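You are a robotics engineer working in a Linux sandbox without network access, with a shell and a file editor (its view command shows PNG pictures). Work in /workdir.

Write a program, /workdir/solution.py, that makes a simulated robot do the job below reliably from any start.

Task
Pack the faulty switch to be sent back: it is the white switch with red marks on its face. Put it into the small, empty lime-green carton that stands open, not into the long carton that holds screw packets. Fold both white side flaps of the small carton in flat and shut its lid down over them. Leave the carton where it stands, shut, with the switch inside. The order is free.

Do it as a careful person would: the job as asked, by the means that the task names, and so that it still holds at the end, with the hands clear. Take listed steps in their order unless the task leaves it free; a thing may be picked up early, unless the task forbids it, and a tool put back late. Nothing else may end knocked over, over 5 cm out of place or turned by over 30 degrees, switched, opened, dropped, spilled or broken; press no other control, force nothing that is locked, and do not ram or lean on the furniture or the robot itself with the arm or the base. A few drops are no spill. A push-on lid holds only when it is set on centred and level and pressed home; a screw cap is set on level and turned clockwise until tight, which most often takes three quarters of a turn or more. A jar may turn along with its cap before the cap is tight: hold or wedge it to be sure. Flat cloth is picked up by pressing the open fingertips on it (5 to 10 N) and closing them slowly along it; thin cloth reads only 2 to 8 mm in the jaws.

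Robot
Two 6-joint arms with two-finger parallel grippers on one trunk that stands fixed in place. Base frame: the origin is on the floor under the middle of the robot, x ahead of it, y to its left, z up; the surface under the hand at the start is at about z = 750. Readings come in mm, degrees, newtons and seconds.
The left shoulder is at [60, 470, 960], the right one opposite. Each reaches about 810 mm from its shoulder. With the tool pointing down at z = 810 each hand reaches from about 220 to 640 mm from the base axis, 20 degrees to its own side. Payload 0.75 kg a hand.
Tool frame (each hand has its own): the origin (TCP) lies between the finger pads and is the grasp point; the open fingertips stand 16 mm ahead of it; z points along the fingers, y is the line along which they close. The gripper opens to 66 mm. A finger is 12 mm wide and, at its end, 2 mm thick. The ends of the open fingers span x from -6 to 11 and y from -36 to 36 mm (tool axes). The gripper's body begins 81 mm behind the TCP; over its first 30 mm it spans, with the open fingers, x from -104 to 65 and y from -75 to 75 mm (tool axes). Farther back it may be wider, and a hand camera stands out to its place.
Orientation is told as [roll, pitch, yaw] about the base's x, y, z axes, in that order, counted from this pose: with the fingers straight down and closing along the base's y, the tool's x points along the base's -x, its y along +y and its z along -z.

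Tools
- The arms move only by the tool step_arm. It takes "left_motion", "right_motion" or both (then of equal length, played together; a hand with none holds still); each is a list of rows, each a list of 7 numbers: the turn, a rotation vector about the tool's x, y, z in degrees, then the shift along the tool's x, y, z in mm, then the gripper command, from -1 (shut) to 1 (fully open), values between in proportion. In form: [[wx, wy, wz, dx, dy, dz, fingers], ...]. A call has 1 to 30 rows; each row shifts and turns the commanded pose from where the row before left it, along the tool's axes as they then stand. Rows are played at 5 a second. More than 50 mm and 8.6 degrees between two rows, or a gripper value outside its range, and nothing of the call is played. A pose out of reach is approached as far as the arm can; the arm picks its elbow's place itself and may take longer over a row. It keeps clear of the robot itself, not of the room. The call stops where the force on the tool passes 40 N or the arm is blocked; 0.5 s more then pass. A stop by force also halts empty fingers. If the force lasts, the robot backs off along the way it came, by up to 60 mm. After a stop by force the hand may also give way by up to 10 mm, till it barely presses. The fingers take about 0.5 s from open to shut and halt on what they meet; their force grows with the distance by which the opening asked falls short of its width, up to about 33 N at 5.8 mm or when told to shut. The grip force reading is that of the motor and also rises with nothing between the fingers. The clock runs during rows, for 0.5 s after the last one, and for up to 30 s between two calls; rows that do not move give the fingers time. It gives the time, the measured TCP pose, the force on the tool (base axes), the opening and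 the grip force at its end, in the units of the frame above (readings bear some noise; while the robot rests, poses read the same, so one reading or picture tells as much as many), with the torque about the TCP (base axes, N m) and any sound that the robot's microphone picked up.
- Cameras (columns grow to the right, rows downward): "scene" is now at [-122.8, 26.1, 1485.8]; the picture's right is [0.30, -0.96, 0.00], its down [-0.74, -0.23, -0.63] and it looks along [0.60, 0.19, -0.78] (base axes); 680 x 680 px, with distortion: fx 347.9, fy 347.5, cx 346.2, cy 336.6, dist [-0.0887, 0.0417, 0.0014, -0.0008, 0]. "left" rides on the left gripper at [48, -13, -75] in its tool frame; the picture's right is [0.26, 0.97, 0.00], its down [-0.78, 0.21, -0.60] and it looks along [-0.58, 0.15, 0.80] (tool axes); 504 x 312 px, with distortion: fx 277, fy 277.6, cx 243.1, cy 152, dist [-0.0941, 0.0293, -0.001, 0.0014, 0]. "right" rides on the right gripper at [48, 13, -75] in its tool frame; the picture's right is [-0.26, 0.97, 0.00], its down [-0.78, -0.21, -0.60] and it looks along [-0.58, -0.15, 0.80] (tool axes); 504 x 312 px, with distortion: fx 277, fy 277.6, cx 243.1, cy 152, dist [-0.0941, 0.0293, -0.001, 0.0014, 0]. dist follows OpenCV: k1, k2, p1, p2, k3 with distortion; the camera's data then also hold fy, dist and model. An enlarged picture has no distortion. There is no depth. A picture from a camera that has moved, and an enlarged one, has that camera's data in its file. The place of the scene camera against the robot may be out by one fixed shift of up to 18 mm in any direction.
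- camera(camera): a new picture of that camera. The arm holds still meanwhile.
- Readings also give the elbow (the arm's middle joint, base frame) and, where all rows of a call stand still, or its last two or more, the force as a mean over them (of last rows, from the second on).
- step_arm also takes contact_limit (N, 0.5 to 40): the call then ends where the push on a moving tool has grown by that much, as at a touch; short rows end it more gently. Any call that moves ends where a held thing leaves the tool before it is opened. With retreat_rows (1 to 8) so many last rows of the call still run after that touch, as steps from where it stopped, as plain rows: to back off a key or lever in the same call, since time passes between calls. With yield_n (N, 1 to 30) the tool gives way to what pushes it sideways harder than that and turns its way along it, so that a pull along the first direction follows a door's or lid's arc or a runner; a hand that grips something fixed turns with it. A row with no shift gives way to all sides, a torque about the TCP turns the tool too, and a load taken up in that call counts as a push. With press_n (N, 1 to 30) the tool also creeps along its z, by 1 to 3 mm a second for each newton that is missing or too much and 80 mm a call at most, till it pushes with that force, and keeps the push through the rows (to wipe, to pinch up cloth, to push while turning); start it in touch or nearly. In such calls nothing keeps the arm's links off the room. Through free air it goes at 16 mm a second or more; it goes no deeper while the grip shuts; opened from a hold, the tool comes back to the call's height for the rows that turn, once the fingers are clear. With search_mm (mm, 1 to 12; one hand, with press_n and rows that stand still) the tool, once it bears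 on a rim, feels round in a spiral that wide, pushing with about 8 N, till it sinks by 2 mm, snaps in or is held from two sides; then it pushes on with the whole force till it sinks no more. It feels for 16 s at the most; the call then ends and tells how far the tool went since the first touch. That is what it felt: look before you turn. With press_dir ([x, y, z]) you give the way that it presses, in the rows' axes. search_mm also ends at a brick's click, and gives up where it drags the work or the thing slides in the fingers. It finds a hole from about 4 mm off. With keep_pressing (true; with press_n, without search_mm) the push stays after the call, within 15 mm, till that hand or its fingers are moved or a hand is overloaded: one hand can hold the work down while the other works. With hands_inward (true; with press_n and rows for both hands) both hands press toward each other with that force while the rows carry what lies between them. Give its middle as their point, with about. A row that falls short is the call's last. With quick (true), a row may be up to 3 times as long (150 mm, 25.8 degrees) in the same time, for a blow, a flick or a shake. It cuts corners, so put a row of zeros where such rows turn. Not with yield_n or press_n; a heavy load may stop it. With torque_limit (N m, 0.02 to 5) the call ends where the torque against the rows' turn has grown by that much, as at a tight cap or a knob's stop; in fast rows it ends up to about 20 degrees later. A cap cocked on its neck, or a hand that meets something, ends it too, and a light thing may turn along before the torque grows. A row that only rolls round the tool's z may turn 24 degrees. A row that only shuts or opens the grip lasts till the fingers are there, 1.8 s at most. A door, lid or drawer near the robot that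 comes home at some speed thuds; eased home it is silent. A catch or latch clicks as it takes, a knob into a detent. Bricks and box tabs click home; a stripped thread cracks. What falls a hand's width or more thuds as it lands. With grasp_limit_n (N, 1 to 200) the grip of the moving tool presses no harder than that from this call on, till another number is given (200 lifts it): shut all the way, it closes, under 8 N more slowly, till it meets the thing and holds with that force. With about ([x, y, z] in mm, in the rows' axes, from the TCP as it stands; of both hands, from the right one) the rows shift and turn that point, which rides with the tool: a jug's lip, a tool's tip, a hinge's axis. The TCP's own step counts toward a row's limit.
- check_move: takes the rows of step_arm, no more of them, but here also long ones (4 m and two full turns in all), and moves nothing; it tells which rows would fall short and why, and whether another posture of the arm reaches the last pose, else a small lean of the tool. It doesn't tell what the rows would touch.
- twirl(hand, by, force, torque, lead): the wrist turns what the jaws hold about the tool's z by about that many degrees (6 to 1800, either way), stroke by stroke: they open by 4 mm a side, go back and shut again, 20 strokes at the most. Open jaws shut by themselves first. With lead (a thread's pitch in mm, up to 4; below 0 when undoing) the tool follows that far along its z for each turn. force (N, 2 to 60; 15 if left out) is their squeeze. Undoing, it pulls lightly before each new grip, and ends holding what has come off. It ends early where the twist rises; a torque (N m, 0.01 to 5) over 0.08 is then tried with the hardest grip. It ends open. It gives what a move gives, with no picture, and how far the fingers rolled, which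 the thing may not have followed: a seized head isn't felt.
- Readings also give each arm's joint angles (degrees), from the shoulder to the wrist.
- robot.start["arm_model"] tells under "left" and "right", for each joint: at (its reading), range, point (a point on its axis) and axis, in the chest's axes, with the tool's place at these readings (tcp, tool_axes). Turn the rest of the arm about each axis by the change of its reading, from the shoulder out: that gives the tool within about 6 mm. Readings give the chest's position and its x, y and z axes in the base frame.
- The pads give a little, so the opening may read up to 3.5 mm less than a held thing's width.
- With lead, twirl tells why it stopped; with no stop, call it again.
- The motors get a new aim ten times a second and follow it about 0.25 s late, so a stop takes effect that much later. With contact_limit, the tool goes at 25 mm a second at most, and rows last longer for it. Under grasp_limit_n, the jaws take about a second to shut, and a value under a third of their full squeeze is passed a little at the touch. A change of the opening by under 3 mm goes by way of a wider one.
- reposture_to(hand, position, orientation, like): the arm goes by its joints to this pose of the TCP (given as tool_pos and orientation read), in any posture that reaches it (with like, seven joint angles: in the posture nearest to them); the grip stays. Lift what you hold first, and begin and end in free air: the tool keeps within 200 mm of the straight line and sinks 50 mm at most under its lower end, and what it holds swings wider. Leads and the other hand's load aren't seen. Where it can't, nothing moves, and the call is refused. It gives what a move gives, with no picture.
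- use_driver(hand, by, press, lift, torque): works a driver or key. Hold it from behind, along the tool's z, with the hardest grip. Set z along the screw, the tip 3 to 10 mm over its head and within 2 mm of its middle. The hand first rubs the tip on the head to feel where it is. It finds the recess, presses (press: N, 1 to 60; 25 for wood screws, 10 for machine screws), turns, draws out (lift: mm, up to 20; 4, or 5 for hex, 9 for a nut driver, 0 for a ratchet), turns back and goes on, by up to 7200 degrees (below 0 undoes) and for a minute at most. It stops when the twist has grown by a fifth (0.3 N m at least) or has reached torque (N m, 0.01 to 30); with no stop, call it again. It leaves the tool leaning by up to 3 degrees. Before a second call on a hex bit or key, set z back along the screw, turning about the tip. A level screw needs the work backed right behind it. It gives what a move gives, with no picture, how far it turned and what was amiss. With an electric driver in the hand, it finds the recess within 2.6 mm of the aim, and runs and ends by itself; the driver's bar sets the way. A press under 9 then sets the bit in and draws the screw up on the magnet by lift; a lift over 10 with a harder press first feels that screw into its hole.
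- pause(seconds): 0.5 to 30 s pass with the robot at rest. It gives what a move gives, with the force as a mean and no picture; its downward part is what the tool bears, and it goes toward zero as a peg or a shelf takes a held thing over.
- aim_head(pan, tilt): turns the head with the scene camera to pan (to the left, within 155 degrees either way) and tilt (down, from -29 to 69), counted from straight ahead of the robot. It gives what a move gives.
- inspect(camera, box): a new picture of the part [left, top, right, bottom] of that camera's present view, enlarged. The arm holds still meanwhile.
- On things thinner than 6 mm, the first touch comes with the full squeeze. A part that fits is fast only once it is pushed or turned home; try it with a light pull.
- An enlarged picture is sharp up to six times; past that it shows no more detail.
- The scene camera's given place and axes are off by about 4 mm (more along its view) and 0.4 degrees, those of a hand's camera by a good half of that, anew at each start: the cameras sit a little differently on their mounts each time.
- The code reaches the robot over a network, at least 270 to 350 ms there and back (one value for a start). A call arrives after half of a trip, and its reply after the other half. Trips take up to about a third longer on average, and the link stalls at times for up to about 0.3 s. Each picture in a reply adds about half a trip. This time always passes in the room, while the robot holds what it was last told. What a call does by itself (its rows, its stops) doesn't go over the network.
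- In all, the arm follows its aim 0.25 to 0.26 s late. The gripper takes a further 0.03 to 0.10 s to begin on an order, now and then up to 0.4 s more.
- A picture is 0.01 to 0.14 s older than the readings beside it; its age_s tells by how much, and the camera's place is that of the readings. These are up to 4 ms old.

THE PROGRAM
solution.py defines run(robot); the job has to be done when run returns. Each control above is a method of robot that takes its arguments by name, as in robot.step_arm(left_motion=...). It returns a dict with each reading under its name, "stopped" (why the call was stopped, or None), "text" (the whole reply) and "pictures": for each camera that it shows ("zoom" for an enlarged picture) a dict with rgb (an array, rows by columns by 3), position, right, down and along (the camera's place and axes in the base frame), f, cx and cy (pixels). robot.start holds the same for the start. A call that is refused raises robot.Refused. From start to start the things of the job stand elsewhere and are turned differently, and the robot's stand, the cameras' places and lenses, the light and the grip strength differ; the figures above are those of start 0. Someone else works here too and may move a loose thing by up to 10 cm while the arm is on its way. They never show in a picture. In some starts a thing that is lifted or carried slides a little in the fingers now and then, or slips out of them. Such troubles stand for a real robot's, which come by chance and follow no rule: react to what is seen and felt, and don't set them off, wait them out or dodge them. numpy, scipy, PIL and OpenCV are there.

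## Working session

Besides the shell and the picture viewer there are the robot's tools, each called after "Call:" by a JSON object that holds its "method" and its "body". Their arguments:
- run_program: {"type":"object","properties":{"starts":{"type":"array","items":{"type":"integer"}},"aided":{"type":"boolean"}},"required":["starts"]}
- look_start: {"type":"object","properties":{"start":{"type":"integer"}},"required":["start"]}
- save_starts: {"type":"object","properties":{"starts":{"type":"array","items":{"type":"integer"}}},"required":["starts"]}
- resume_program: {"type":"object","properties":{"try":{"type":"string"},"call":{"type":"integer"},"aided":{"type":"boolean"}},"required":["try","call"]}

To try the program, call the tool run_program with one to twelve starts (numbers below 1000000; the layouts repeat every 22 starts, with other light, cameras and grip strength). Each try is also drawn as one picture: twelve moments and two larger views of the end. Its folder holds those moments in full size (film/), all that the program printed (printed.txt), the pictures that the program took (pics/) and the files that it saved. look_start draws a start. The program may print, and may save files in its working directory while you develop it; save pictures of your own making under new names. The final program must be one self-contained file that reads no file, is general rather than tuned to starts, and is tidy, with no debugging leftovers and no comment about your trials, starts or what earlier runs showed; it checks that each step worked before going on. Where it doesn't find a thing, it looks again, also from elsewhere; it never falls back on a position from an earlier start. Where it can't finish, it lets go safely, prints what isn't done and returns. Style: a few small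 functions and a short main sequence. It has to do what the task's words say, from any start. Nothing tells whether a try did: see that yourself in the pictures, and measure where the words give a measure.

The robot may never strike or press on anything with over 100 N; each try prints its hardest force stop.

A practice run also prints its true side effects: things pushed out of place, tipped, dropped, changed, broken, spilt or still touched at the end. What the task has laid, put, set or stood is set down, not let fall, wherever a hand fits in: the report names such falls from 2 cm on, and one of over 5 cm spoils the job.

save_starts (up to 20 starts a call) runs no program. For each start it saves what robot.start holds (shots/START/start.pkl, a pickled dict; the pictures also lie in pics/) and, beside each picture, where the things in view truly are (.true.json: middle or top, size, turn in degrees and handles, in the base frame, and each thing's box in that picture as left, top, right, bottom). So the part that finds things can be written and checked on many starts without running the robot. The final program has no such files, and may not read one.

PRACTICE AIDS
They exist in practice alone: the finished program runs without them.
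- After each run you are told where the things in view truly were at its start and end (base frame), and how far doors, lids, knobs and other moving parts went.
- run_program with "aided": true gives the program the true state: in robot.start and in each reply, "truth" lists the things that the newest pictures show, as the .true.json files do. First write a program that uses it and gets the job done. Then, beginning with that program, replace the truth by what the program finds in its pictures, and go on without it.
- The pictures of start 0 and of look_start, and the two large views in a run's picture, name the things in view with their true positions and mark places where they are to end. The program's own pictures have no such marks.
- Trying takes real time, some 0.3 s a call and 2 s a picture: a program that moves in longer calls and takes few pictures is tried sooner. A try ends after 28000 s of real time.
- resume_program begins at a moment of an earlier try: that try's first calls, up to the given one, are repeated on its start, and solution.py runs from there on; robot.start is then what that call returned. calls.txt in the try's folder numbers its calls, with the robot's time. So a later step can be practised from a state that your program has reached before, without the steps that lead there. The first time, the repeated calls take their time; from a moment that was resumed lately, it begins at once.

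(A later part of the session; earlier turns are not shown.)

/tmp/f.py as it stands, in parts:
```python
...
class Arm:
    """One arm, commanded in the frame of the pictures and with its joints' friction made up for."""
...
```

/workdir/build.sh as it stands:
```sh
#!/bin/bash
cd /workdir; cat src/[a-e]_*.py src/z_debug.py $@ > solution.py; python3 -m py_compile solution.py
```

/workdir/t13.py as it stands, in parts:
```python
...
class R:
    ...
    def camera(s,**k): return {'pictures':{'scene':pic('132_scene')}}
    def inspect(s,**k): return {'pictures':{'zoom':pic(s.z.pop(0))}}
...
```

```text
truly, parts that move: small lime carton left flap turns from 0 (shut) to 175 (open) degrees: 130 at the start, -0 to 130.1 on the way, 0 at the end; small lime carton right flap turns from 0 (shut) to 175 (open) degrees: 130 at the start, -0 to 130.2 on the way, 0 at the end; small lime carton lid turns from 0 (shut) to 170 (open) degrees: 130.2 at the start, -0 to 130.8 on the way, -0 at the end; piano switch rocker turns from 0 (shut) to 10 (open) degrees: 0 at the start, 0 to 0 on the way, 0 at the end; earbud case lid turns from 0 (shut) to 100 (open) degrees: -0 at the start, -0 to -0 on the way, -0 at the end; piano switch rocker turns from 0 (shut) to 10 (open) degrees: 0 at the start, 0 to 0 on the way, 0 at the end; piano switch rocker turns from 0 (shut) to 10 (open) degrees: 0 at the start, 0 to 0 on the way, 0 at the end; piano switch rocker turns from 0 (shut) to 10 (open) degrees: 0 at the start, 0 to 0 on the way, 0 at the end
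Done: the switch is in the carton, with the flaps folded in and the lid shut.

start 550087: the program ran to its end; ended at 281 s after 132 calls; force stops 0; side effects: none; picture: runs/028_start550087/film.png
truly, at the start (base frame, mm): red-crossed returned switch middle [297.0, -282.0, 758.0], turned -72.0 degrees; small lime carton middle [307.0, -93.0, 782.0], turned 70.0 degrees; small lime carton left flap middle [260.0, -204.0, 838.0], turned to 130.0 degrees (shut 0.0, open 175.0); small lime carton right flap middle [341.0, 22.0, 838.0], turned to 130.0 degrees (shut 0.0, open 175.0); small lime carton lid middle [207.0, -57.0, 870.0], turned to 130.2 degrees (shut 0.0, open 170.0); green card scrap middle [460.0, -66.0, 753.0], its own corners [[431.0, -50.0, 753.0], [466.0, -98.0, 753.0], [489.0, -82.0, 752.0], [454.0, -34.0, 754.0]], 100% lying open; clear wrapper middle [504.0, 117.0, 755.0], its own corners [[445.0, 136.0, 753.0], [515.0, 54.0, 753.0], [564.0, 100.0, 755.0], [496.0, 178.0, 757.0]], 98% lying open; piano switch rocker middle [297.0, -282.0, 769.0], turned to 0.0 degrees (shut 0.0, open 10.0); clear wrapper middle [548.0, 11.0, 755.0], its own corners [[502.0, -14.0, 752.0], [576.0, -32.0, 764.0], [595.0, 32.0, 752.0], [517.0, 55.0, 754.0]], 95% lying open; clear wrapper middle [499.0, 214.0, 756.0], its own corners [[441.0, 188.0, 756.0], [547.0, 173.0, 753.0], [557.0, 239.0, 760.0], [452.0, 257.0, 753.0]], 100% lying open; blue bottle cap middle [260.0, 260.0, 758.0], turned -90.0 degrees; clear wrapper middle [484.0, -175.0, 754.0], its own corners [[513.0, -232.0, 752.0], [530.0, -133.0, 752.0], [460.0, -117.0, 755.0], [435.0, -213.0, 752.0]], 98% lying open; piano switch rocker middle [609.0, -66.0, 771.0], turned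 to 0.0 degrees (shut 0.0, open 10.0); wrapped piano switch middle [609.0, -66.0, 761.0], turned -35.0 degrees; clear wrapper middle [622.0, 118.0, 756.0], its own corners [[610.0, 60.0, 766.0], [684.0, 118.0, 759.0], [632.0, 177.0, 753.0], [562.0, 120.0, 752.0]], 100% lying open; clear switch sleeve middle [625.0, -77.0, 761.0], its own corners [[564.0, -61.0, 762.0], [662.0, -129.0, 757.0], [686.0, -95.0, 757.0], [589.0, -26.0, 762.0]], 85% lying open
truly, at the end (base frame, mm): small lime carton middle [310.0, -93.0, 782.0], turned 70.0 degrees; small lime carton left flap middle [282.0, -154.0, 813.0], turned to 0.0 degrees (shut 0.0, open 175.0); small lime carton right flap middle [326.0, -28.0, 813.0], turned to 0.0 degrees (shut 0.0, open 175.0); small lime carton lid middle [317.0, -96.0, 815.0], turned to -0.0 degrees (shut 0.0, open 170.0); blanking plate middle [404.0, -576.0, 768.0], turned 180.0 degrees; blanking plate middle [468.0, -565.0, 782.0], turned -97.0 degrees; blanking plate middle [453.0, -573.0, 766.0], turned 37.0 degrees; blanking plate middle [456.0, -600.0, 765.0], turned -180.0 degrees; blanking plate middle [492.0, -561.0, 764.0], turned -96.0 degrees; spare phone middle [264.0, -618.0, 755.0], turned -82.0 degrees; green bottle cap middle [441.0, -638.0, 762.0], turned -90.0 degrees; blanking plate middle [526.0, -589.0, 774.0], turned 152.0 degrees; socket insert middle [521.0, -578.0, 760.0], turned 7.0 degrees; fennel sachet middle [455.0, -639.0, 754.0], its own corners [[414.0, -604.0, 754.0], [414.0, -674.0, 754.0], [495.0, -674.0, 754.0], [495.0, -604.0, 754.0]], 100% lying open; blue bottle cap middle [260.0, 260.0, 758.0], turned -90.0 degrees; earbud case lid middle [349.0, -718.0, 774.0], turned to -0.0 degrees (shut 0.0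, open 100.0)
truly, parts that move: small lime carton left flap turns from 0 (shut) to 175 (open) degrees: 130 at the start, -0 to 130.1 on the way, 0 at the end; small lime carton right flap turns from 0 (shut) to 175 (open) degrees: 130 at the start, -0 to 130.2 on the way, 0 at the end; small lime carton lid turns from 0 (shut) to 170 (open) degrees: 130.2 at the start, -0 to 130.8 on the way, -0 at the end; piano switch rocker turns from 0 (shut) to 10 (open) degrees: 0 at the start, 0 to 0 on the way, 0 at the end; piano switch rocker turns from 0 (shut) to 10 (open) degrees: 0 at the start, 0 to 0 on the way, 0 at the end; piano switch rocker turns from 0 (shut) to 10 (open) degrees: 0 at the start, 0 to 0 on the way, 0 at the end; red tester power switch turns from -7 (shut) to 7 (open) degrees: -7 at the start, -7 to -7 on the way, -7 at the end; piano switch rocker turns from 0 (shut) to 10 (open) degrees: 0 at the start, 0 to 0 on the way, 0 at the end
Done: the switch is in the carton, with the flaps folded in and the lid shut.

start 785078: the program ran to its end; ended at 342 s after 162 calls; force stops 0; side effects: none; picture: runs/028_start785078/film.png
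truly, at the start (base frame, mm): red-crossed returned switch middle [399.0, -169.0, 758.0], turned -154.0 degrees; small lime carton middle [368.0, 114.0, 782.0], turned 115.0 degrees; small lime carton left flap middle [413.0, 3.0, 838.0], turned to 130.0 degrees (shut 0.0, open 175.0); small lime carton right flap middle [311.0, 219.0, 838.0], turned to 130.0 degrees (shut 0.0, open 175.0); small lime carton lid middle [272.0, 68.0, 870.0], turned to 130.2 degrees (shut 0.0, open 170.0); blue bottle cap middle [345.0, 453.0, 758.0], turned -90.0 degrees; piano switch rocker middle [399.0, -169.0, 769.0], turned to 0.0 degrees (shut 0.0, open 10.0); clear wrapper middle [583.0, 310.0, 757.0], its own corners [[529.0, 325.0, 755.0], [583.0, 255.0, 755.0], [638.0, 295.0, 762.0], [585.0, 365.0, 758.0]], 100% lying open; clear wrapper middle [549.0, 214.0, 756.0], its own corners [[491.0, 188.0, 756.0], [597.0, 173.0, 753.0], [607.0, 239.0, 760.0], [502.0, 257.0, 753.0]], 100% lying open; green card scrap middle [510.0, -66.0, 753.0], its own corners [[481.0, -50.0, 753.0], [516.0, -99.0, 753.0], [539.0, -82.0, 752.0], [504.0, -34.0, 754.0]], 100% lying open; small brown card middle [635.0, 300.0, 753.0], its own corners [[488.0, 196.0, 753.0], [788.0, 205.0, 752.0], [781.0, 405.0, 752.0], [482.0, 396.0, 752.0]], 100% lying open; clear wrapper middle [534.0, -175.0, 754.0], its own corners [[563.0, -232.0, 752.0], [580.0, -133.0, 752.0], [510.0, -117.0, 755.0], [485.0, -214.0, 752.0]], 98% lying open; clear wrapper middle [554.0, 116.0, 755.0], its own corners [[495.0, 136.0, 753.0], [565.0, 54.0, 753.0], [614.0, 100.0, 755.0], [546.0, 177.0, 757.0]], 98% lying open; torn-open carton middle [612.0, 500.0, 753.0], its own corners [[481.0, 404.0, 754.0], [736.0, 396.0, 757.0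], [743.0, 595.0, 752.0], [488.0, 604.0, 754.0]], 100% lying open
truly, at the end (base frame, mm): red-crossed returned switch middle [367.0, 108.0, 760.0], turned 25.0 degrees; small lime carton middle [368.0, 111.0, 782.0], turned 115.0 degrees; small lime carton left flap middle [389.0, 48.0, 813.0], turned to -0.0 degrees (shut 0.0, open 175.0); small lime carton right flap middle [333.0, 169.0, 813.0], turned to -0.0 degrees (shut 0.0, open 175.0); small lime carton lid middle [374.0, 114.0, 815.0], turned to -0.0 degrees (shut 0.0, open 170.0); blue bottle cap middle [345.0, 453.0, 758.0], turned -90.0 degrees; blanking plate middle [454.0, -576.0, 768.0], turned 180.0 degrees; blanking plate middle [518.0, -565.0, 782.0], turned -97.0 degrees; spare phone middle [314.0, -618.0, 755.0], turned -82.0 degrees; blanking plate middle [503.0, -573.0, 766.0], turned 37.0 degrees; blanking plate middle [505.0, -600.0, 765.0], turned -180.0 degrees; blanking plate middle [542.0, -561.0, 764.0], turned -97.0 degrees; green bottle cap middle [491.0, -638.0, 762.0], turned -90.0 degrees; earbud case lid middle [399.0, -718.0, 774.0], turned to -0.0 degrees (shut 0.0, open 100.0); fennel sachet middle [504.0, -639.0, 754.0], its own corners [[464.0, -604.0, 754.0], [464.0, -674.0, 754.0], [545.0, -674.0, 754.0], [545.0, -604.0, 754.0]], 100% lying open; blanking plate middle [576.0, -589.0, 774.0], turned 152.0 degrees
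truly, parts that move: small lime carton left flap turns from 0 (shut) to 175 (open) degrees: 130 at the start, -0 to 130.1 on the way, -0 at the end; small lime carton right flap turns from 0 (shut) to 175 (open) degrees: 130 at the start, -0 to 130.2 on the way, -0 at the end; small lime carton lid turns from 0 (shut) to 170 (open) degrees: 130.2 at the start, -0 to 131 on the way, -0 at the end; piano switch rocker turns from 0 (shut) to 10 (open) degrees: 0 at the start, 0 to 0 on the way, 0 at the end; earbud case lid turns from 0 (shut) to 100 (open) degrees: -0 at the start, -0 to -0 on the way, -0 at the end; piano switch rocker turns from 0 (shut) to 10 (open) degrees: 0 at the start, 0 to 0 on the way, 0 at the end; piano switch rocker turns from 0 (shut) to 10 (open) degrees: 0 at the start, 0 to 0 on the way, 0 at the end; red tester power switch turns from -7 (shut) to 7 (open) degrees: -7 at the start, -7 to -7 on the way, -7 at the end
Done: the switch is in the carton, with the flaps folded in and the lid shut.

start 148122: the program ran to its end; ended at 491 s after 133 calls; force stops 0; side effects: none; picture: runs/028_start148122/film.png
truly, at the start (base frame, mm): red-crossed returned switch middle [273.0, -228.0, 758.0], turned 103.0 degrees; small lime carton middle [338.0, 123.0, 782.0], turned 133.0 degrees; small lime carton left flap middle [414.0, 30.0, 838.0], turned to 130.0 degrees (shut 0.0, open 175.0); small lime carton right flap middle [252.0, 207.0, 838.0], turned to 130.0 degrees (shut 0.0, open 175.0); small lime carton lid middle [260.0, 51.0, 870.0], turned to 130.2 degrees (shut 0.0, open 170.0); green card scrap middle [510.0, -16.0, 753.0], its own corners [[481.0, 0.0, 753.0], [516.0, -49.0, 753.0],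 [539.0, -32.0, 752.0], [504.0, 16.0, 754.0]], 100% lying open; piano switch rocker middle [273.0, -228.0, 769.0], turned to 0.0 degrees (shut 0.0, open 10.0); blue bottle cap middle [298.0, 310.0, 758.0], turned -90.0 degrees; clear wrapper middle [534.0, -125.0, 754.0], its own corners [[563.0, -182.0, 752.0], [580.0, -83.0, 752.0], [510.0, -67.0, 755.0], [485.0, -164.0, 752.0]], 98% lying open; clear wrapper middle [549.0, 264.0, 756.0], its own corners [[491.0, 238.0, 756.0], [597.0, 223.0, 753.0], [607.0, 289.0, 760.0], [502.0, 307.0, 753.0]], 100% lying open; clear wrapper middle [583.0, 360.0, 757.0], its own corners [[529.0, 375.0, 755.0], [583.0, 305.0, 755.0], [638.0, 345.0, 762.0], [585.0, 415.0, 758.0]], 100% lying open; clear wrapper middle [598.0, 61.0, 755.0], its own corners [[552.0, 36.0, 752.0], [626.0, 18.0, 764.0], [645.0, 82.0, 752.0], [567.0, 105.0, 754.0]], 95% lying open; clear wrapper middle [554.0, 166.0, 755.0], its own corners [[495.0, 186.0, 753.0], [565.0, 104.0, 753.0], [614.0, 150.0, 755.0], [546.0, 227.0, 757.0]], 98% lying open; piano switch rocker middle [659.0, -16.0, 771.0], turned to 0.0 degrees (shut 0.0, open 10.0); wrapped piano switch middle [659.0, -16.0, 761.0], turned -35.0 degrees; small brown card middle [635.0, 350.0, 753.0], its own corners [[488.0, 246.0, 753.0], [788.0, 255.0, 752.0], [781.0, 455.0, 752.0], [482.0, 446.0, 752.0]], 100% lying open
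truly, at the end (base frame, mm): red-crossed returned switch middle [254.0, -78.0, 762.0], turned -135.0 degrees; small lime carton middle [338.0, 123.0, 782.0], turned 133.0 degrees; small lime carton left flap middle [378.0, 69.0, 813.0], turned to -0.0 degrees (shut 0.0, open 175.0); small lime carton right flap middle [252.0, 207.0, 838.0], turned to 130.1 degrees (shut 0.0, open 175.0); small lime carton lid middle [259.0, 51.0, 870.0], turned to 130.4 degrees (shut 0.0, open 170.0); blanking plate middle [454.0, -526.0, 768.0], turned 180.0 degrees; spare phone middle [314.0, -568.0, 755.0], turned -82.0 degrees; blanking plate middle [518.0, -515.0, 782.0], turned -97.0 degrees; blanking plate middle [503.0, -523.0, 766.0], turned 37.0 degrees; blue bottle cap middle [298.0, 310.0, 758.0], turned -90.0 degrees; blanking plate middle [505.0, -550.0, 765.0], turned -180.0 degrees; earbud case lid middle [399.0, -668.0, 774.0], turned to -0.0 degrees (shut 0.0, open 100.0); green bottle cap middle [491.0, -588.0, 762.0], turned -90.0 degrees; blanking plate middle [542.0, -511.0, 764.0], turned -97.0 degrees; earbud case middle [399.0, -667.0, 760.0], turned -42.0 degrees; fennel sachet middle [504.0, -589.0, 754.0], its own corners [[464.0, -554.0, 754.0], [464.0, -624.0, 754.0], [545.0, -624.0, 754.0], [545.0, -554.0, 754.0]], 100% lying open
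truly, parts that move: small lime carton left flap turns from 0 (shut) to 175 (open) degrees: 130 at the start, -0 to 130 on the way, -0 at the end; small lime carton right flap turns from 0 (shut) to 175 (open) degrees: 130 at the start, 130 to 130.1 on the way, 130.1 at the end; small lime carton lid turns from 0 (shut) to 170 (open) degrees: 130.2 at the start, 130.2 to 130.4 on the way, 130.4 at the end; piano switch rocker turns from 0 (shut) to 10 (open) degrees: 0 at the start, 0 to 0 on the way, 0 at the end; piano switch rocker turns from 0 (shut) to 10 (open) degrees: 0 at the start, 0 to 0 on the way, 0 at the end; earbud case lid turns from 0 (shut) to 100 (open) degrees: -0 at the start, -0 to -0 on the way, -0 at the end; piano switch rocker turns from 0 (shut) to 10 (open) degrees: 0 at the start, 0 to 0 on the way, 0 at the end; piano switch rocker turns from 0 (shut) to 10 (open) degrees: 0 at the start, 0 to 0 on the way, 0 at the end
Setback: the left arm was stopped in row 10 (left hand): the held thing left the tool; the commanded pose is now the measured one
Setback: the switch is still not in the carton
Setback: the switch is still not in the carton
Setback: the switch is still not in the carton
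Setback: the switch is still not in the carton
Setback: the switch is still not in the carton
Not done: the switch is not in the carton, and the carton is not shut.

start 828599: the program ran to its end; ended at 264 s after 143 calls; force stops 0; side effects: none; picture: runs/028_start828599/film.png
truly, at the start (base frame, mm): red-crossed returned switch middle [455.0, -357.0, 758.0], turned 29.0 degrees; small lime carton middle [437.0, -191.0, 784.0], turned 67.0 degrees; small lime carton left flap middle [383.0, -299.0, 839.0], turned to 130.2 degrees (shut 0.0, open 175.0); small lime carton right flap middle [476.0, -77.0, 839.0], turned to 130.0 degrees (shut 0.0, open 175.0); small lime carton lid middle [337.0, -149.0, 869.0], turned to 130.4 degrees (shut 0.0, open 170.0); blue bottle cap middle [395.0, 183.0, 758.0], turned -90.0 degrees; green card scrap middle [560.0, 34.0, 753.0], its own corners [[531.0, 50.0, 753.0], [566.0, 1.0, 753.0], [589.0, 18.0, 752.0], [554.0, 66.0, 754.0]], 100% lying open; piano switch rocker middle [455.0, -357.0, 769.0], turned to 0.0 degrees (shut 0.0, open 10.0); spare phone middle [364.0, -518.0, 755.0], turned -82.0 degrees; blanking plate middle [504.0, -476.0, 768.0], turned 180.0 degrees; clear wrapper middle [584.0, -75.0, 754.0], its own corners [[613.0, -132.0, 752.0], [630.0, -33.0, 752.0], [560.0, -17.0, 755.0], [535.0, -114.0, 752.0]], 98% lying open; blanking plate middle [568.0, -465.0, 782.0], turned -97.0 degrees; earbud case lid middle [449.0, -618.0, 774.0], turned to -0.0 degrees (shut 0.0, open 100.0); blanking plate middle [553.0, -473.0, 766.0], turned 37.0 degrees; blanking plate middle [555.0, -500.0, 765.0], turned -180.0 degrees; green bottle cap middle [541.0, -538.0, 762.0], turned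 -90.0 degrees
truly, at the end (base frame, mm): small lime carton middle [431.0, -195.0, 784.0], turned 67.0 degrees; small lime carton left flap middle [399.0, -254.0, 814.0], turned to 0.0 degrees (shut 0.0, open 175.0); small lime carton right flap middle [450.0, -131.0, 814.0], turned to 0.0 degrees (shut 0.0, open 175.0); small lime carton lid middle [437.0, -198.0, 816.0], turned to -0.0 degrees (shut 0.0, open 170.0); spare phone middle [364.0, -518.0, 755.0], turned -82.0 degrees; blanking plate middle [504.0, -476.0, 768.0], turned 180.0 degrees; earbud case lid middle [449.0, -618.0, 774.0], turned to -0.0 degrees (shut 0.0, open 100.0); earbud case middle [449.0, -617.0, 760.0], turned -42.0 degrees; blanking plate middle [568.0, -465.0, 782.0], turned -97.0 degrees; blanking plate middle [553.0, -473.0, 766.0], turned 37.0 degrees; green bottle cap middle [541.0, -538.0, 762.0], turned -90.0 degrees; blanking plate middle [555.0, -500.0, 765.0], turned -180.0 degrees; fennel sachet middle [555.0, -539.0, 754.0], its own corners [[514.0, -504.0, 754.0], [514.0, -574.0, 754.0], [595.0, -574.0, 754.0], [595.0, -504.0, 754.0]], 100% lying open; blanking plate middle [592.0, -461.0, 764.0], turned -97.0 degrees; blanking plate middle [626.0, -489.0, 774.0], turned 152.0 degrees; black phone middle [549.0, -649.0, 759.0], turned -71.0 degrees
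truly, parts that move: small lime carton left flap turns from 0 (shut) to 175 (open) degrees: 130.2 at the start, -0 to 130.2 on the way, 0 at the end; small lime carton right flap turns from 0 (shut) to 175 (open) degrees: 130 at the start, -0 to 130.2 on the way, 0 at the end; small lime carton lid turns from 0 (shut) to 170 (open) degrees: 130.4 at the start, -0 to 131.4 on the way, -0 at the end; piano switch rocker turns from 0 (shut) to 10 (open) degrees: 0 at the start, 0 to 0 on the way, 0 at the end; earbud case lid turns from 0 (shut) to 100 (open) degrees: -0 at the start, -0 to -0 on the way, -0 at the end; piano switch rocker turns from 0 (shut) to 10 (open) degrees: 0 at the start, 0 to 0 on the way, 0 at the end; piano switch rocker turns from 0 (shut) to 10 (open) degrees: 0 at the start, 0 to 0 on the way, 0 at the end; piano switch rocker turns from 0 (shut) to 10 (open) degrees: 0 at the start, 0 to 0 on the way, 0 at the end
Done: the switch is in the carton, with the flaps folded in and the lid shut.

start 360594: the program ran to its end; ended at 318 s after 158 calls; force stops 0; side effects: none; picture: runs/028_start360594/film.png
truly, at the start (base frame, mm): red-crossed returned switch middle [447.0, -154.0, 758.0], turned -169.0 degrees; small lime carton middle [355.0, 253.0, 782.0], turned -39.0 degrees; small lime carton left flap middle [266.0, 334.0, 838.0], turned to 130.0 degrees (shut 0.0, open 175.0); small lime carton right flap middle [452.0, 183.0, 838.0], turned to 130.0 degrees (shut 0.0, open 175.0); small lime carton lid middle [422.0, 336.0, 870.0], turned to 130.2 degrees (shut 0.0, open 170.0); blanking plate middle [454.0, -526.0, 768.0], turned 180.0 degrees; blanking plate middle [518.0, -515.0, 782.0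], turned -97.0 degrees; blanking plate middle [503.0, -523.0, 766.0], turned 37.0 degrees; blanking plate middle [506.0, -550.0, 765.0], turned -180.0 degrees; spare phone middle [314.0, -568.0, 755.0], turned -82.0 degrees; blanking plate middle [542.0, -511.0, 764.0], turned -96.0 degrees; green bottle cap middle [491.0, -588.0, 762.0], turned -90.0 degrees; fennel sachet middle [505.0, -589.0, 754.0], its own corners [[464.0, -554.0, 754.0], [464.0, -624.0, 754.0], [545.0, -624.0, 754.0], [545.0, -554.0, 754.0]], 100% lying open; blanking plate middle [576.0, -539.0, 774.0], turned 152.0 degrees; earbud case lid middle [399.0, -668.0, 774.0], turned to -0.0 degrees (shut 0.0, open 100.0); socket insert middle [571.0, -528.0, 760.0], turned 7.0 degrees
truly, at the end (base frame, mm): red-crossed returned switch middle [356.0, 248.0, 760.0], turned -128.0 degrees; small lime carton middle [355.0, 252.0, 782.0], turned -39.0 degrees; small lime carton left flap middle [308.0, 299.0, 813.0], turned to -0.0 degrees (shut 0.0, open 175.0); small lime carton right flap middle [411.0, 215.0, 813.0], turned to -0.0 degrees (shut 0.0, open 175.0); small lime carton lid middle [351.0, 246.0, 815.0], turned to -0.0 degrees (shut 0.0, open 170.0); blue bottle cap middle [345.0, 431.0, 758.0], turned -90.0 degrees; blanking plate middle [454.0, -526.0, 768.0], turned 180.0 degrees; blanking plate middle [518.0, -515.0, 782.0], turned -97.0 degrees; spare phone middle [314.0, -568.0, 755.0], turned -82.0 degrees; blanking plate middle [503.0, -523.0, 766.0], turned 37.0 degrees; blanking plate middle [506.0, -550.0, 765.0], turned -180.0 degrees; green bottle cap middle [491.0, -588.0, 762.0], turned -90.0 degrees; earbud case lid middle [399.0, -668.0, 774.0], turned to -0.0 degrees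 (shut 0.0, open 100.0); blanking plate middle [542.0, -511.0, 764.0], turned -96.0 degrees; earbud case middle [399.0, -666.0, 760.0], turned -42.0 degrees; fennel sachet middle [505.0, -589.0, 754.0], its own corners [[464.0, -554.0, 754.0], [464.0, -624.0, 754.0], [545.0, -624.0, 754.0], [545.0, -554.0, 754.0]], 100% lying open
truly, parts that move: small lime carton left flap turns from 0 (shut) to 175 (open) degrees: 130 at the start, -0 to 130.1 on the way, -0 at the end; small lime carton right flap turns from 0 (shut) to 175 (open) degrees: 130 at the start, -0 to 130.2 on the way, -0 at the end; small lime carton lid turns from 0 (shut) to 170 (open) degrees: 130.2 at the start, -0 to 130.8 on the way, -0 at the end; earbud case lid turns from 0 (shut) to 100 (open) degrees: -0 at the start, -0 to -0 on the way, -0 at the end; piano switch rocker turns from 0 (shut) to 10 (open) degrees: 0 at the start, 0 to 0 on the way, 0 at the end; piano switch rocker turns from 0 (shut) to 10 (open) degrees: 0 at the start, 0 to 0 on the way, 0 at the end; piano switch rocker turns from 0 (shut) to 10 (open) degrees: 0 at the start, 0 to 0 on the way, 0 at the end; red tester power switch turns from -7 (shut) to 7 (open) degrees: -7 at the start, -7 to -7 on the way, -7 at the end
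Done: the switch is in the carton, with the flaps folded in and the lid shut.

start 20014: the program ran to its end; ended at 269 s after 132 calls; force stops 0; side effects: none; picture: runs/028_start20014/film.png
truly, at the start (base frame, mm): red-crossed returned switch middle [349.0, -99.0, 758.0], turned -120.0 degrees; small lime carton middle [300.0, 152.0, 782.0], turned -86.0 degrees; small lime carton left flap middle [299.0, 272.0, 838.0], turned to 130.0 degrees (shut 0.0, open 175.0); small lime carton right flap middle [315.0, 33.0, 838.0], turned to 130.0 degrees (shut 0.0, open 175.0); small lime carton lid middle [406.0, 159.0, 870.0], turned to 130.2 degrees (shut 0.0, open 170.0); piano switch rocker middle [349.0, -99.0, 769.0], turned to 0.0 degrees (shut 0.0, open 10.0); clear wrapper middle [533.0, 410.0, 757.0], its own corners [[479.0, 425.0, 755.0], [533.0, 355.0, 755.0], [588.0, 395.0, 762.0], [535.0, 465.0, 758.0]], 100% lying open; clear wrapper middle [499.0, 314.0, 756.0], its own corners [[441.0, 288.0, 756.0], [547.0, 273.0, 753.0], [557.0, 339.0, 760.0], [452.0, 357.0, 753.0]], 100% lying open; blue bottle cap middle [295.0, 407.0, 758.0], turned -90.0 degrees; green card scrap middle [460.0, 34.0, 753.0], its own corners [[431.0, 50.0, 753.0], [466.0, 1.0, 753.0], [489.0, 18.0, 752.0], [454.0, 66.0, 754.0]], 100% lying open; small brown card middle [585.0, 400.0, 753.0], its own corners [[438.0, 296.0, 753.0], [738.0, 305.0, 752.0], [731.0, 505.0, 752.0], [432.0, 496.0, 752.0]], 100% lying open; clear wrapper middle [484.0, -75.0, 754.0], its own corners [[513.0, -132.0, 752.0], [530.0, -33.0, 752.0], [460.0, -17.0, 755.0], [435.0, -114.0, 752.0]], 98% lying open; clear wrapper middle [504.0, 216.0, 755.0], its own corners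 [[445.0, 236.0, 753.0], [515.0, 154.0, 753.0], [564.0, 200.0, 755.0], [496.0, 278.0, 757.0]], 98% lying open; clear wrapper middle [610.0, 308.0, 756.0], its own corners [[596.0, 248.0, 755.0], [668.0, 303.0, 756.0], [622.0, 366.0, 767.0], [553.0, 318.0, 754.0]], 98% lying open; large switch carton left flap middle [718.0, 359.0, 838.0], turned to 128.0 degrees (shut 0.0, open 175.0); clear wrapper middle [648.0, 419.0, 758.0], its own corners [[599.0, 458.0, 764.0], [635.0, 359.0, 760.0], [694.0, 378.0, 754.0], [666.0, 478.0, 753.0]], 91% lying open
truly, at the end (base frame, mm): red-crossed returned switch middle [311.0, 150.0, 760.0], turned 7.0 degrees; small lime carton middle [300.0, 151.0, 782.0], turned -86.0 degrees; small lime carton left flap middle [302.0, 218.0, 813.0], turned to 0.1 degrees (shut 0.0, open 175.0); small lime carton right flap middle [312.0, 85.0, 813.0], turned to 0.1 degrees (shut 0.0, open 175.0); small lime carton lid middle [293.0, 150.0, 815.0], turned to -0.0 degrees (shut 0.0, open 170.0); blanking plate middle [404.0, -476.0, 768.0], turned 180.0 degrees; blanking plate middle [468.0, -465.0, 782.0], turned -97.0 degrees; blanking plate middle [453.0, -473.0, 766.0], turned 37.0 degrees; blanking plate middle [455.0, -500.0, 765.0], turned -180.0 degrees; green bottle cap middle [441.0, -538.0, 762.0], turned -90.0 degrees; earbud case lid middle [349.0, -618.0, 774.0], turned to -0.0 degrees (shut 0.0, open 100.0); spare phone middle [264.0, -518.0, 755.0], turned -82.0 degrees; blue bottle cap middle [295.0, 407.0, 758.0], turned -90.0 degrees; blanking plate middle [492.0, -461.0, 764.0], turned -97.0 degrees; fennel sachet middle [455.0, -539.0, 754.0], its own corners [[414.0, -504.0, 754.0], [414.0, -574.0, 754.0], [495.0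, -574.0, 754.0], [495.0, -504.0, 754.0]], 100% lying open; blanking plate middle [526.0, -489.0, 774.0], turned 152.0 degrees
truly, parts that move: small lime carton left flap turns from 0 (shut) to 175 (open) degrees: 130 at the start, -0 to 130.1 on the way, 0.1 at the end; small lime carton right flap turns from 0 (shut) to 175 (open) degrees: 130 at the start, -0 to 130.2 on the way, 0.1 at the end; small lime carton lid turns from 0 (shut) to 170 (open) degrees: 130.2 at the start, -0 to 130.9 on the way, -0 at the end; piano switch rocker turns from 0 (shut) to 10 (open) degrees: 0 at the start, 0 to 0 on the way, 0 at the end; large switch carton left flap turns from 0 (shut) to 175 (open) degrees: 128 at the start, 128 to 128 on the way, 128 at the end; earbud case lid turns from 0 (shut) to 100 (open) degrees: -0 at the start, -0 to -0 on the way, -0 at the end; piano switch rocker turns from 0 (shut) to 10 (open) degrees: 0 at the start, 0 to 0 on the way, 0 at the end; piano switch rocker turns from 0 (shut) to 10 (open) degrees: 0 at the start, 0 to 0 on the way, 0 at the end
Done: the switch is in the carton, with the flaps folded in and the lid shut.

start 313576: the program ran to its end; ended at 247 s after 127 calls; force stops 0; side effects: none; picture: runs/028_start313576/film.png
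truly, at the start (base frame, mm): red-crossed returned switch middle [436.0, -199.0, 758.0], turned -95.0 degrees; small lime carton middle [360.0, 81.0, 782.0], turned -3.0 degrees; small lime carton left flap middle [240.0, 93.0, 838.0], turned to 130.0 degrees (shut 0.0, open 175.0); small lime carton right flap middle [480.0, 82.0, 838.0], turned to 130.0 degrees (shut 0.0, open 175.0); small lime carton lid middle [365.0, 187.0, 870.0], turned to 130.2 degrees (shut 0.0, open 170.0); piano switch rocker middle [436.0, -199.0, 769.0], turned to 0.0 degrees (shut 0.0, open 10.0); green card scrap middle [510.0, 34.0, 753.0], its own corners [[481.0, 50.0, 753.0], [516.0, 1.0, 753.0], [539.0, 18.0, 752.0], [504.0, 66.0, 754.0]], 100% lying open; clear wrapper middle [534.0, -75.0, 754.0], its own corners [[563.0, -132.0, 752.0], [580.0, -33.0, 752.0], [510.0, -17.0, 755.0], [485.0, -114.0, 752.0]], 98% lying open; blue bottle cap middle [375.0, 360.0, 758.0], turned -90.0 degrees; clear wrapper middle [554.0, 216.0, 755.0], its own corners [[495.0, 236.0, 753.0], [565.0, 154.0, 753.0], [614.0, 200.0, 755.0], [546.0, 277.0, 757.0]], 98% lying open
truly, at the end (base frame, mm): red-crossed returned switch middle [355.0, 74.0, 760.0], turned -92.0 degrees; small lime carton middle [362.0, 80.0, 782.0], turned -3.0 degrees; small lime carton left flap middle [296.0, 90.0, 813.0], turned to 0.0 degrees (shut 0.0, open 175.0); small lime carton right flap middle [429.0, 83.0, 813.0], turned to 0.0 degrees (shut 0.0, open 175.0); small lime carton lid middle [362.0, 72.0, 815.0], turned to -0.0 degrees (shut 0.0, open 170.0); spare phone middle [314.0, -518.0, 755.0], turned -82.0 degrees; blue bottle cap middle [375.0, 360.0, 758.0], turned -90.0 degrees; blanking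 plate middle [454.0, -476.0, 768.0], turned 180.0 degrees; earbud case lid middle [399.0, -618.0, 774.0], turned to -0.0 degrees (shut 0.0, open 100.0); blanking plate middle [518.0, -465.0, 782.0], turned -97.0 degrees; earbud case middle [399.0, -617.0, 760.0], turned -42.0 degrees; blanking plate middle [503.0, -473.0, 766.0], turned 37.0 degrees; green bottle cap middle [491.0, -538.0, 762.0], turned -90.0 degrees; blanking plate middle [505.0, -500.0, 765.0], turned -180.0 degrees; fennel sachet middle [505.0, -539.0, 754.0], its own corners [[464.0, -504.0, 754.0], [464.0, -574.0, 754.0], [545.0, -574.0, 754.0], [545.0, -504.0, 754.0]], 100% lying open; blanking plate middle [542.0, -461.0, 764.0], turned -97.0 degrees
truly, parts that move: small lime carton left flap turns from 0 (shut) to 175 (open) degrees: 130 at the start, -0 to 130.1 on the way, 0 at the end; small lime carton right flap turns from 0 (shut) to 175 (open) degrees: 130 at the start, -0 to 130.2 on the way, 0 at the end; small lime carton lid turns from 0 (shut) to 170 (open) degrees: 130.2 at the start, -0 to 130.8 on the way, -0 at the end; piano switch rocker turns from 0 (shut) to 10 (open) degrees: 0 at the start, 0 to 0 on the way, 0 at the end; earbud case lid turns from 0 (shut) to 100 (open) degrees: -0 at the start, -0 to -0 on the way, -0 at the end; piano switch rocker turns from 0 (shut) to 10 (open) degrees: 0 at the start, 0 to 0 on the way, 0 at the end; piano switch rocker turns from 0 (shut) to 10 (open) degrees: 0 at the start, 0 to 0 on the way, 0 at the end; piano switch rocker turns from 0 (shut) to 10 (open) degrees: 0 at the start, 0 to 0 on the way, 0 at the end
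Done: the switch is in the carton, with the flaps folded in and the lid shut.

start 220007: the program ran to its end; ended at 250 s after 130 calls; force stops 0; side effects: none; picture: runs/028_start220007/film.png
truly, at the start (base frame, mm): red-crossed returned switch middle [401.0, -210.0, 758.0], turned -37.0 degrees; small lime carton middle [331.0, -34.0, 782.0], turned 32.0 degrees; small lime carton left flap middle [225.0, -91.0, 838.0], turned to 130.0 degrees (shut 0.0, open 175.0); small lime carton right flap middle [429.0, 35.0, 838.0], turned to 130.0 degrees (shut 0.0, open 175.0); small lime carton lid middle [275.0, 57.0, 870.0], turned to 130.2 degrees (shut 0.0, open 170.0); piano switch rocker middle [401.0, -210.0, 769.0], turned to 0.0 degrees (shut 0.0, open 10.0); blue bottle cap middle [345.0, 177.0, 758.0], turned -90.0 degrees; blanking plate middle [518.0, -465.0, 782.0], turned -97.0 degrees; blanking plate middle [454.0, -476.0, 768.0], turned 180.0 degrees; piano switch rocker middle [629.0, -277.0, 771.0], turned to 0.0 degrees (shut 0.0, open 10.0); blanking plate middle [503.0, -473.0, 766.0], turned 37.0 degrees; clear switch sleeve middle [624.0, -258.0, 761.0], its own corners [[660.0, -309.0, 762.0], [628.0, -194.0, 759.0], [589.0, -204.0, 759.0], [619.0, -320.0, 762.0]], 83% lying open; wrapped screw packet middle [616.0, -226.0, 757.0], its own corners [[634.0, -241.0, 757.0], [625.0, -204.0, 756.0], [597.0, -211.0, 757.0], [607.0, -248.0, 757.0]], 100% lying open; wrapped piano switch middle [629.0, -277.0, 761.0], turned 105.0 degrees; blanking plate middle [542.0, -461.0, 764.0], turned -96.0 degrees; clear wrapper middle [534.0, -75.0, 754.0], its own corners [[563.0, -132.0, 752.0], [580.0, -33.0, 752.0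], [510.0, -17.0, 755.0], [485.0, -113.0, 752.0]], 98% lying open
truly, at the end (base frame, mm): red-crossed returned switch middle [338.0, -34.0, 760.0], turned -57.0 degrees; small lime carton middle [334.0, -36.0, 782.0], turned 32.0 degrees; small lime carton left flap middle [274.0, -65.0, 813.0], turned to -0.0 degrees (shut 0.0, open 175.0); small lime carton right flap middle [387.0, 5.0, 813.0], turned to -0.0 degrees (shut 0.0, open 175.0); small lime carton lid middle [338.0, -42.0, 815.0], turned to -0.0 degrees (shut 0.0, open 170.0); blanking plate middle [454.0, -476.0, 768.0], turned 180.0 degrees; spare phone middle [314.0, -518.0, 755.0], turned -82.0 degrees; earbud case lid middle [399.0, -618.0, 774.0], turned to -0.0 degrees (shut 0.0, open 100.0); blanking plate middle [518.0, -465.0, 782.0], turned -97.0 degrees; blanking plate middle [503.0, -473.0, 766.0], turned 37.0 degrees; green bottle cap middle [491.0, -538.0, 762.0], turned -90.0 degrees; blanking plate middle [506.0, -500.0, 765.0], turned -180.0 degrees; earbud case middle [399.0, -616.0, 760.0], turned -42.0 degrees; fennel sachet middle [505.0, -539.0, 754.0], its own corners [[464.0, -504.0, 754.0], [464.0, -574.0, 754.0], [545.0, -574.0, 754.0], [545.0, -504.0, 754.0]], 100% lying open; blanking plate middle [542.0, -461.0, 764.0], turned -96.0 degrees; blanking plate middle [576.0, -489.0, 774.0], turned 152.0 degrees
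truly, parts that move: small lime carton left flap turns from 0 (shut) to 175 (open) degrees: 130 at the start, -0 to 130.1 on the way, -0 at the end; small lime carton right flap turns from 0 (shut) to 175 (open) degrees: 130 at the start, -0 to 130.2 on the way, -0 at the end; small lime carton lid turns from 0 (shut) to 170 (open) degrees: 130.2 at the start, -0 to 130.8 on the way, -0 at the end; piano switch rocker turns from 0 (shut) to 10 (open) degrees: 0 at the start, 0 to 0 on the way, 0 at the end; piano switch rocker turns from 0 (shut) to 10 (open) degrees: 0 at the start, 0 to 0 on the way, 0 at the end; earbud case lid turns from 0 (shut) to 100 (open) degrees: -0 at the start, -0 to -0 on the way, -0 at the end; piano switch rocker turns from 0 (shut) to 10 (open) degrees: 0 at the start, 0 to 0 on the way, 0 at the end; piano switch rocker turns from 0 (shut) to 10 (open) degrees: 0 at the start, 0 to 0 on the way, 0 at the end
Done: the switch is in the carton, with the flaps folded in and the lid shut.

start 440006: the program ran to its end; ended at 259 s after 127 calls; force stops 0; side effects: none; picture: runs/028_start440006/film.png
truly, at the start (base frame, mm): red-crossed returned switch middle [420.0, -26.0, 758.0], turned 83.0 degrees; small lime carton middle [284.0, 105.0, 782.0], turned -101.0 degrees; small lime carton left flap middle [313.0, 222.0, 838.0], turned to 130.0 degrees (shut 0.0, open 175.0); small lime carton right flap middle [268.0, -14.0, 838.0], turned to 130.0 degrees (shut 0.0, open 175.0); small lime carton lid middle [389.0, 85.0, 870.0], turned to 130.2 degrees (shut 0.0, open 170.0); piano switch rocker middle [420.0, -26.0, 769.0], turned to 0.0 degrees (shut 0.0, open 10.0); green card scrap middle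 [510.0, -16.0, 753.0], its own corners [[481.0, 0.0, 753.0], [516.0, -49.0, 753.0], [539.0, -32.0, 752.0], [504.0, 16.0, 754.0]], 100% lying open; clear wrapper middle [534.0, -125.0, 754.0], its own corners [[563.0, -182.0, 752.0], [580.0, -83.0, 752.0], [510.0, -67.0, 755.0], [485.0, -164.0, 752.0]], 98% lying open; clear wrapper middle [598.0, 61.0, 755.0], its own corners [[552.0, 36.0, 752.0], [626.0, 18.0, 764.0], [645.0, 82.0, 752.0], [567.0, 105.0, 754.0]], 95% lying open; piano switch rocker middle [659.0, -16.0, 771.0], turned to 0.0 degrees (shut 0.0, open 10.0); clear wrapper middle [554.0, 166.0, 755.0], its own corners [[495.0, 186.0, 753.0], [565.0, 104.0, 753.0], [614.0, 150.0, 755.0], [546.0, 227.0, 757.0]], 98% lying open; wrapped piano switch middle [659.0, -16.0, 761.0], turned -35.0 degrees; piano switch rocker middle [667.0, -146.0, 771.0], turned to 0.0 degrees (shut 0.0, open 10.0); clear switch sleeve middle [675.0, -27.0, 761.0], its own corners [[614.0, -11.0, 762.0], [712.0, -79.0, 757.0], [736.0, -45.0, 757.0], [639.0, 24.0, 762.0]], 85% lying open; wrapped piano switch middle [667.0, -146.0, 761.0], turned -110.0 degrees; clear switch sleeve middle [660.0, -165.0, 761.0], its own corners [[660.0, -102.0, 762.0], [620.0, -215.0, 759.0], [658.0, -229.0, 759.0], [700.0, -116.0, 762.0]], 84% lying open
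truly, at the end (base frame, mm): small lime carton middle [285.0, 104.0, 782.0], turned -101.0 degrees; small lime carton left flap middle [304.0, 168.0, 813.0], turned to 0.0 degrees (shut 0.0, open 175.0); small lime carton right flap middle [280.0, 37.0, 813.0], turned to 0.0 degrees (shut 0.0, open 175.0); small lime carton lid middle [278.0, 105.0, 815.0], turned to -0.0 degrees (shut 0.0, open 170.0); blue bottle cap middle [345.0, 411.0, 758.0], turned -90.0 degrees; blanking plate middle [454.0, -526.0, 768.0], turned 180.0 degrees; spare phone middle [314.0, -568.0, 755.0], turned -82.0 degrees; blanking plate middle [518.0, -515.0, 782.0], turned -97.0 degrees; blanking plate middle [503.0, -523.0, 766.0], turned 37.0 degrees; blanking plate middle [505.0, -550.0, 765.0], turned -180.0 degrees; green bottle cap middle [491.0, -588.0, 762.0], turned -90.0 degrees; earbud case lid middle [399.0, -668.0, 774.0], turned to -0.0 degrees (shut 0.0, open 100.0); blanking plate middle [542.0, -511.0, 764.0], turned -97.0 degrees; earbud case middle [399.0, -667.0, 760.0], turned -42.0 degrees; fennel sachet middle [504.0, -589.0, 754.0], its own corners [[464.0, -554.0, 754.0], [464.0, -624.0, 754.0], [545.0, -624.0, 754.0], [545.0, -554.0, 754.0]], 100% lying open; blanking plate middle [576.0, -539.0, 774.0], turned 152.0 degrees
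truly, parts that move: small lime carton left flap turns from 0 (shut) to 175 (open) degrees: 130 at the start, -0 to 130 on the way, 0 at the end; small lime carton right flap turns from 0 (shut) to 175 (open) degrees: 130 at the start, -0 to 130.2 on the way, 0 at the end; small lime carton lid turns from 0 (shut) to 170 (open) degrees: 130.2 at the start, -0 to 130.7 on the way, -0 at the end; piano switch rocker turns from 0 (shut) to 10 (open) degrees: 0 at the start, 0 to 0 on the way, 0 at the end; piano switch rocker turns from 0 (shut) to 10 (open) degrees: 0 at the start, 0 to 0 on the way, 0 at the end; piano switch rocker turns from 0 (shut) to 10 (open) degrees: 0 at the start, 0 to 0 on the way, 0 at the end; earbud case lid turns from 0 (shut) to 100 (open) degrees: -0 at the start, -0 to -0 on the way, -0 at the end; piano switch rocker turns from 0 (shut) to 10 (open) degrees: 0 at the start, 0 to 0 on the way, 0 at the end
Done: the switch is in the carton, with the flaps folded in and the lid shut.
```

```bash
cd /workdir; sed -n 60,110p runs/028_start148122/calls.txt | cut -c1-200; ls runs/028_start148122/pics | grep png | tr '\n' ' '
```

```text
60 133.3 s inspect
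61 160.0 s step_arm
62 161.3 s step_arm
63 161.6 s camera
64 163.2 s step_arm
65 164.5 s step_arm
66 164.8 s camera
67 166.7 s step_arm
68 167.7 s step_arm
69 168.9 s step_arm
70 170.0 s step_arm
71 171.1 s step_arm
72 172.1 s step_arm
73 173.2 s step_arm
74 174.2 s step_arm
75 176.1 s step_arm
76 178.9 s step_arm
77 180.8 s step_arm
78 185.9 s step_arm
79 186.3 s inspect
80 187.1 s inspect
81 187.9 s inspect
82 198.4 s inspect
83 205.7 s step_arm
84 206.0 s inspect
85 208.6 s step_arm
86 210.6 s step_arm
87 212.4 s step_arm
88 214.3 s step_arm
89 216.1 s step_arm
90 218.0 s step_arm
91 219.4 s step_arm
92 220.5 s step_arm
93 221.5 s step_arm
94 222.6 s step_arm
95 223.6 s step_arm
96 224.7 s step_arm
97 225.7 s step_arm
98 226.8 s step_arm
99 228.0 s step_arm
100 230.6 s step_arm
101 235.3 s step_arm
102 235.7 s inspect
103 246.7 s inspect
104 255.7 s inspect
105 271.7 s inspect
106 274.7 s inspect
107 275.8 s inspect
108 276.7 s inspect
109 284.8 s inspect
110 299.3 s inspect
000_left.png 000_right.png 000_scene.png 005_scene.png 006_zoom.png 009_right.png 012_right.png 015_right.png 018_zoom.png 020_left.png 023_left.png 025_left.png 028_zoom.png 029_zoom.png 030_zoom.png 034_right.png 037_right.png 054_zoom.png 072_right.png 076_zoom.png 080_left.png 083_left.png 098_zoom.png 099_zoom.png 100_zoom.png 101_zoom.png 104_zoom.png 125_zoom.png 126_zoom.png 127_zoom.png 129_zoom.png 131_zoom.png 132_zoom.png 133_zoom.png 134_zoom.png 135_zoom.png 137_zoom.png 138_zoom.png 140_zoom.png 141_zoom.png 142_zoom.png 143_zoom.png 144_zoom.png 146_zoom.png 147_zoom.png 149_zoom.png 150_zoom.png 151_zoom.png 152_zoom.png 153_zoom.png 155_zoom.png 156_zoom.png 158_zoom.png 159_zoom.png 160_zoom.png 161_zoom.png 162_zoom.png 164_zoom.png 165_zoom.png 
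```

View /workdir/runs/028_start148122/film.png

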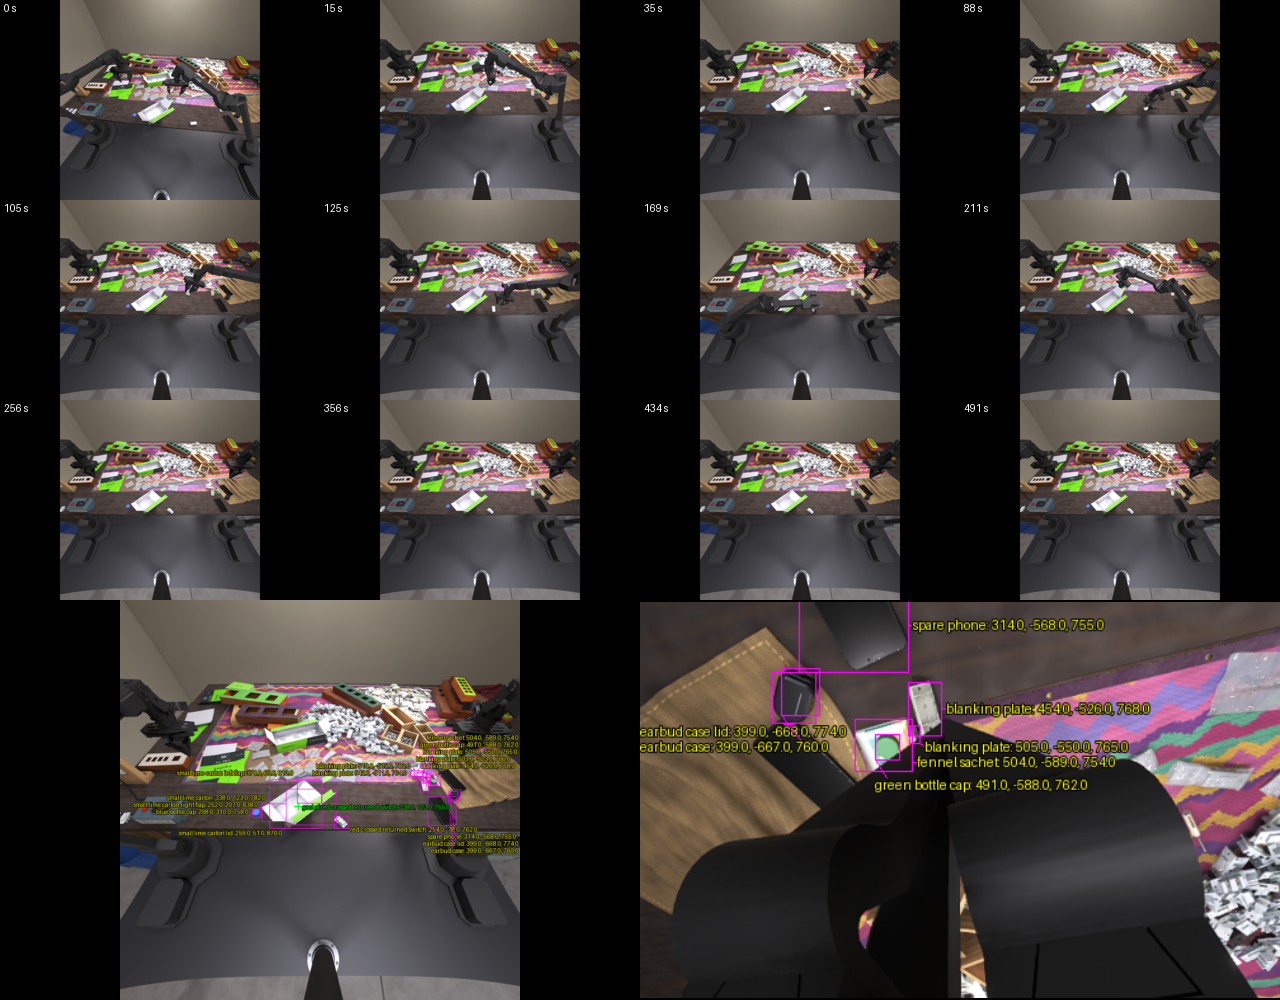

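```bash
cd /workdir && cat > exp/grip.py <<'EOF'


def run(robot):
    arm = Arm(robot, "left") if "arm_model" in robot.start else None
    def tell(r, tag):
        g = {x["name"]: x for x in r.get("truth", [])}.get("red-crossed returned switch", {})
        print(tag, r.get("left_tool_pos"), r.get("left_orientation"), r.get("left_finger_gap"), r.get("left_finger_force"), r.get("left_ft_force"), r.get("stopped"), g.get("centre"), g.get("yaw"), g.get("tilt"))
    def shot(tag):
        tell(robot.camera(camera="left"), tag)
        robot.inspect(camera="left", box=[170, 150, 330, 310])
    tell(robot.start, "start")
    shot("before")
    tell(robot.step_arm(left_motion=[[0, 0, 0, 0, 0, 0, -1]] * 4), "grip")
    shot("gripped")
    for i in range(3):
        tell(robot.step_arm(left_motion=[[0, 0, 0, 0, 0, -20, -1]] * 3), "up")
        shot("up")
EOF
./build.sh exp/grip.py
```

```text
(no output)
```

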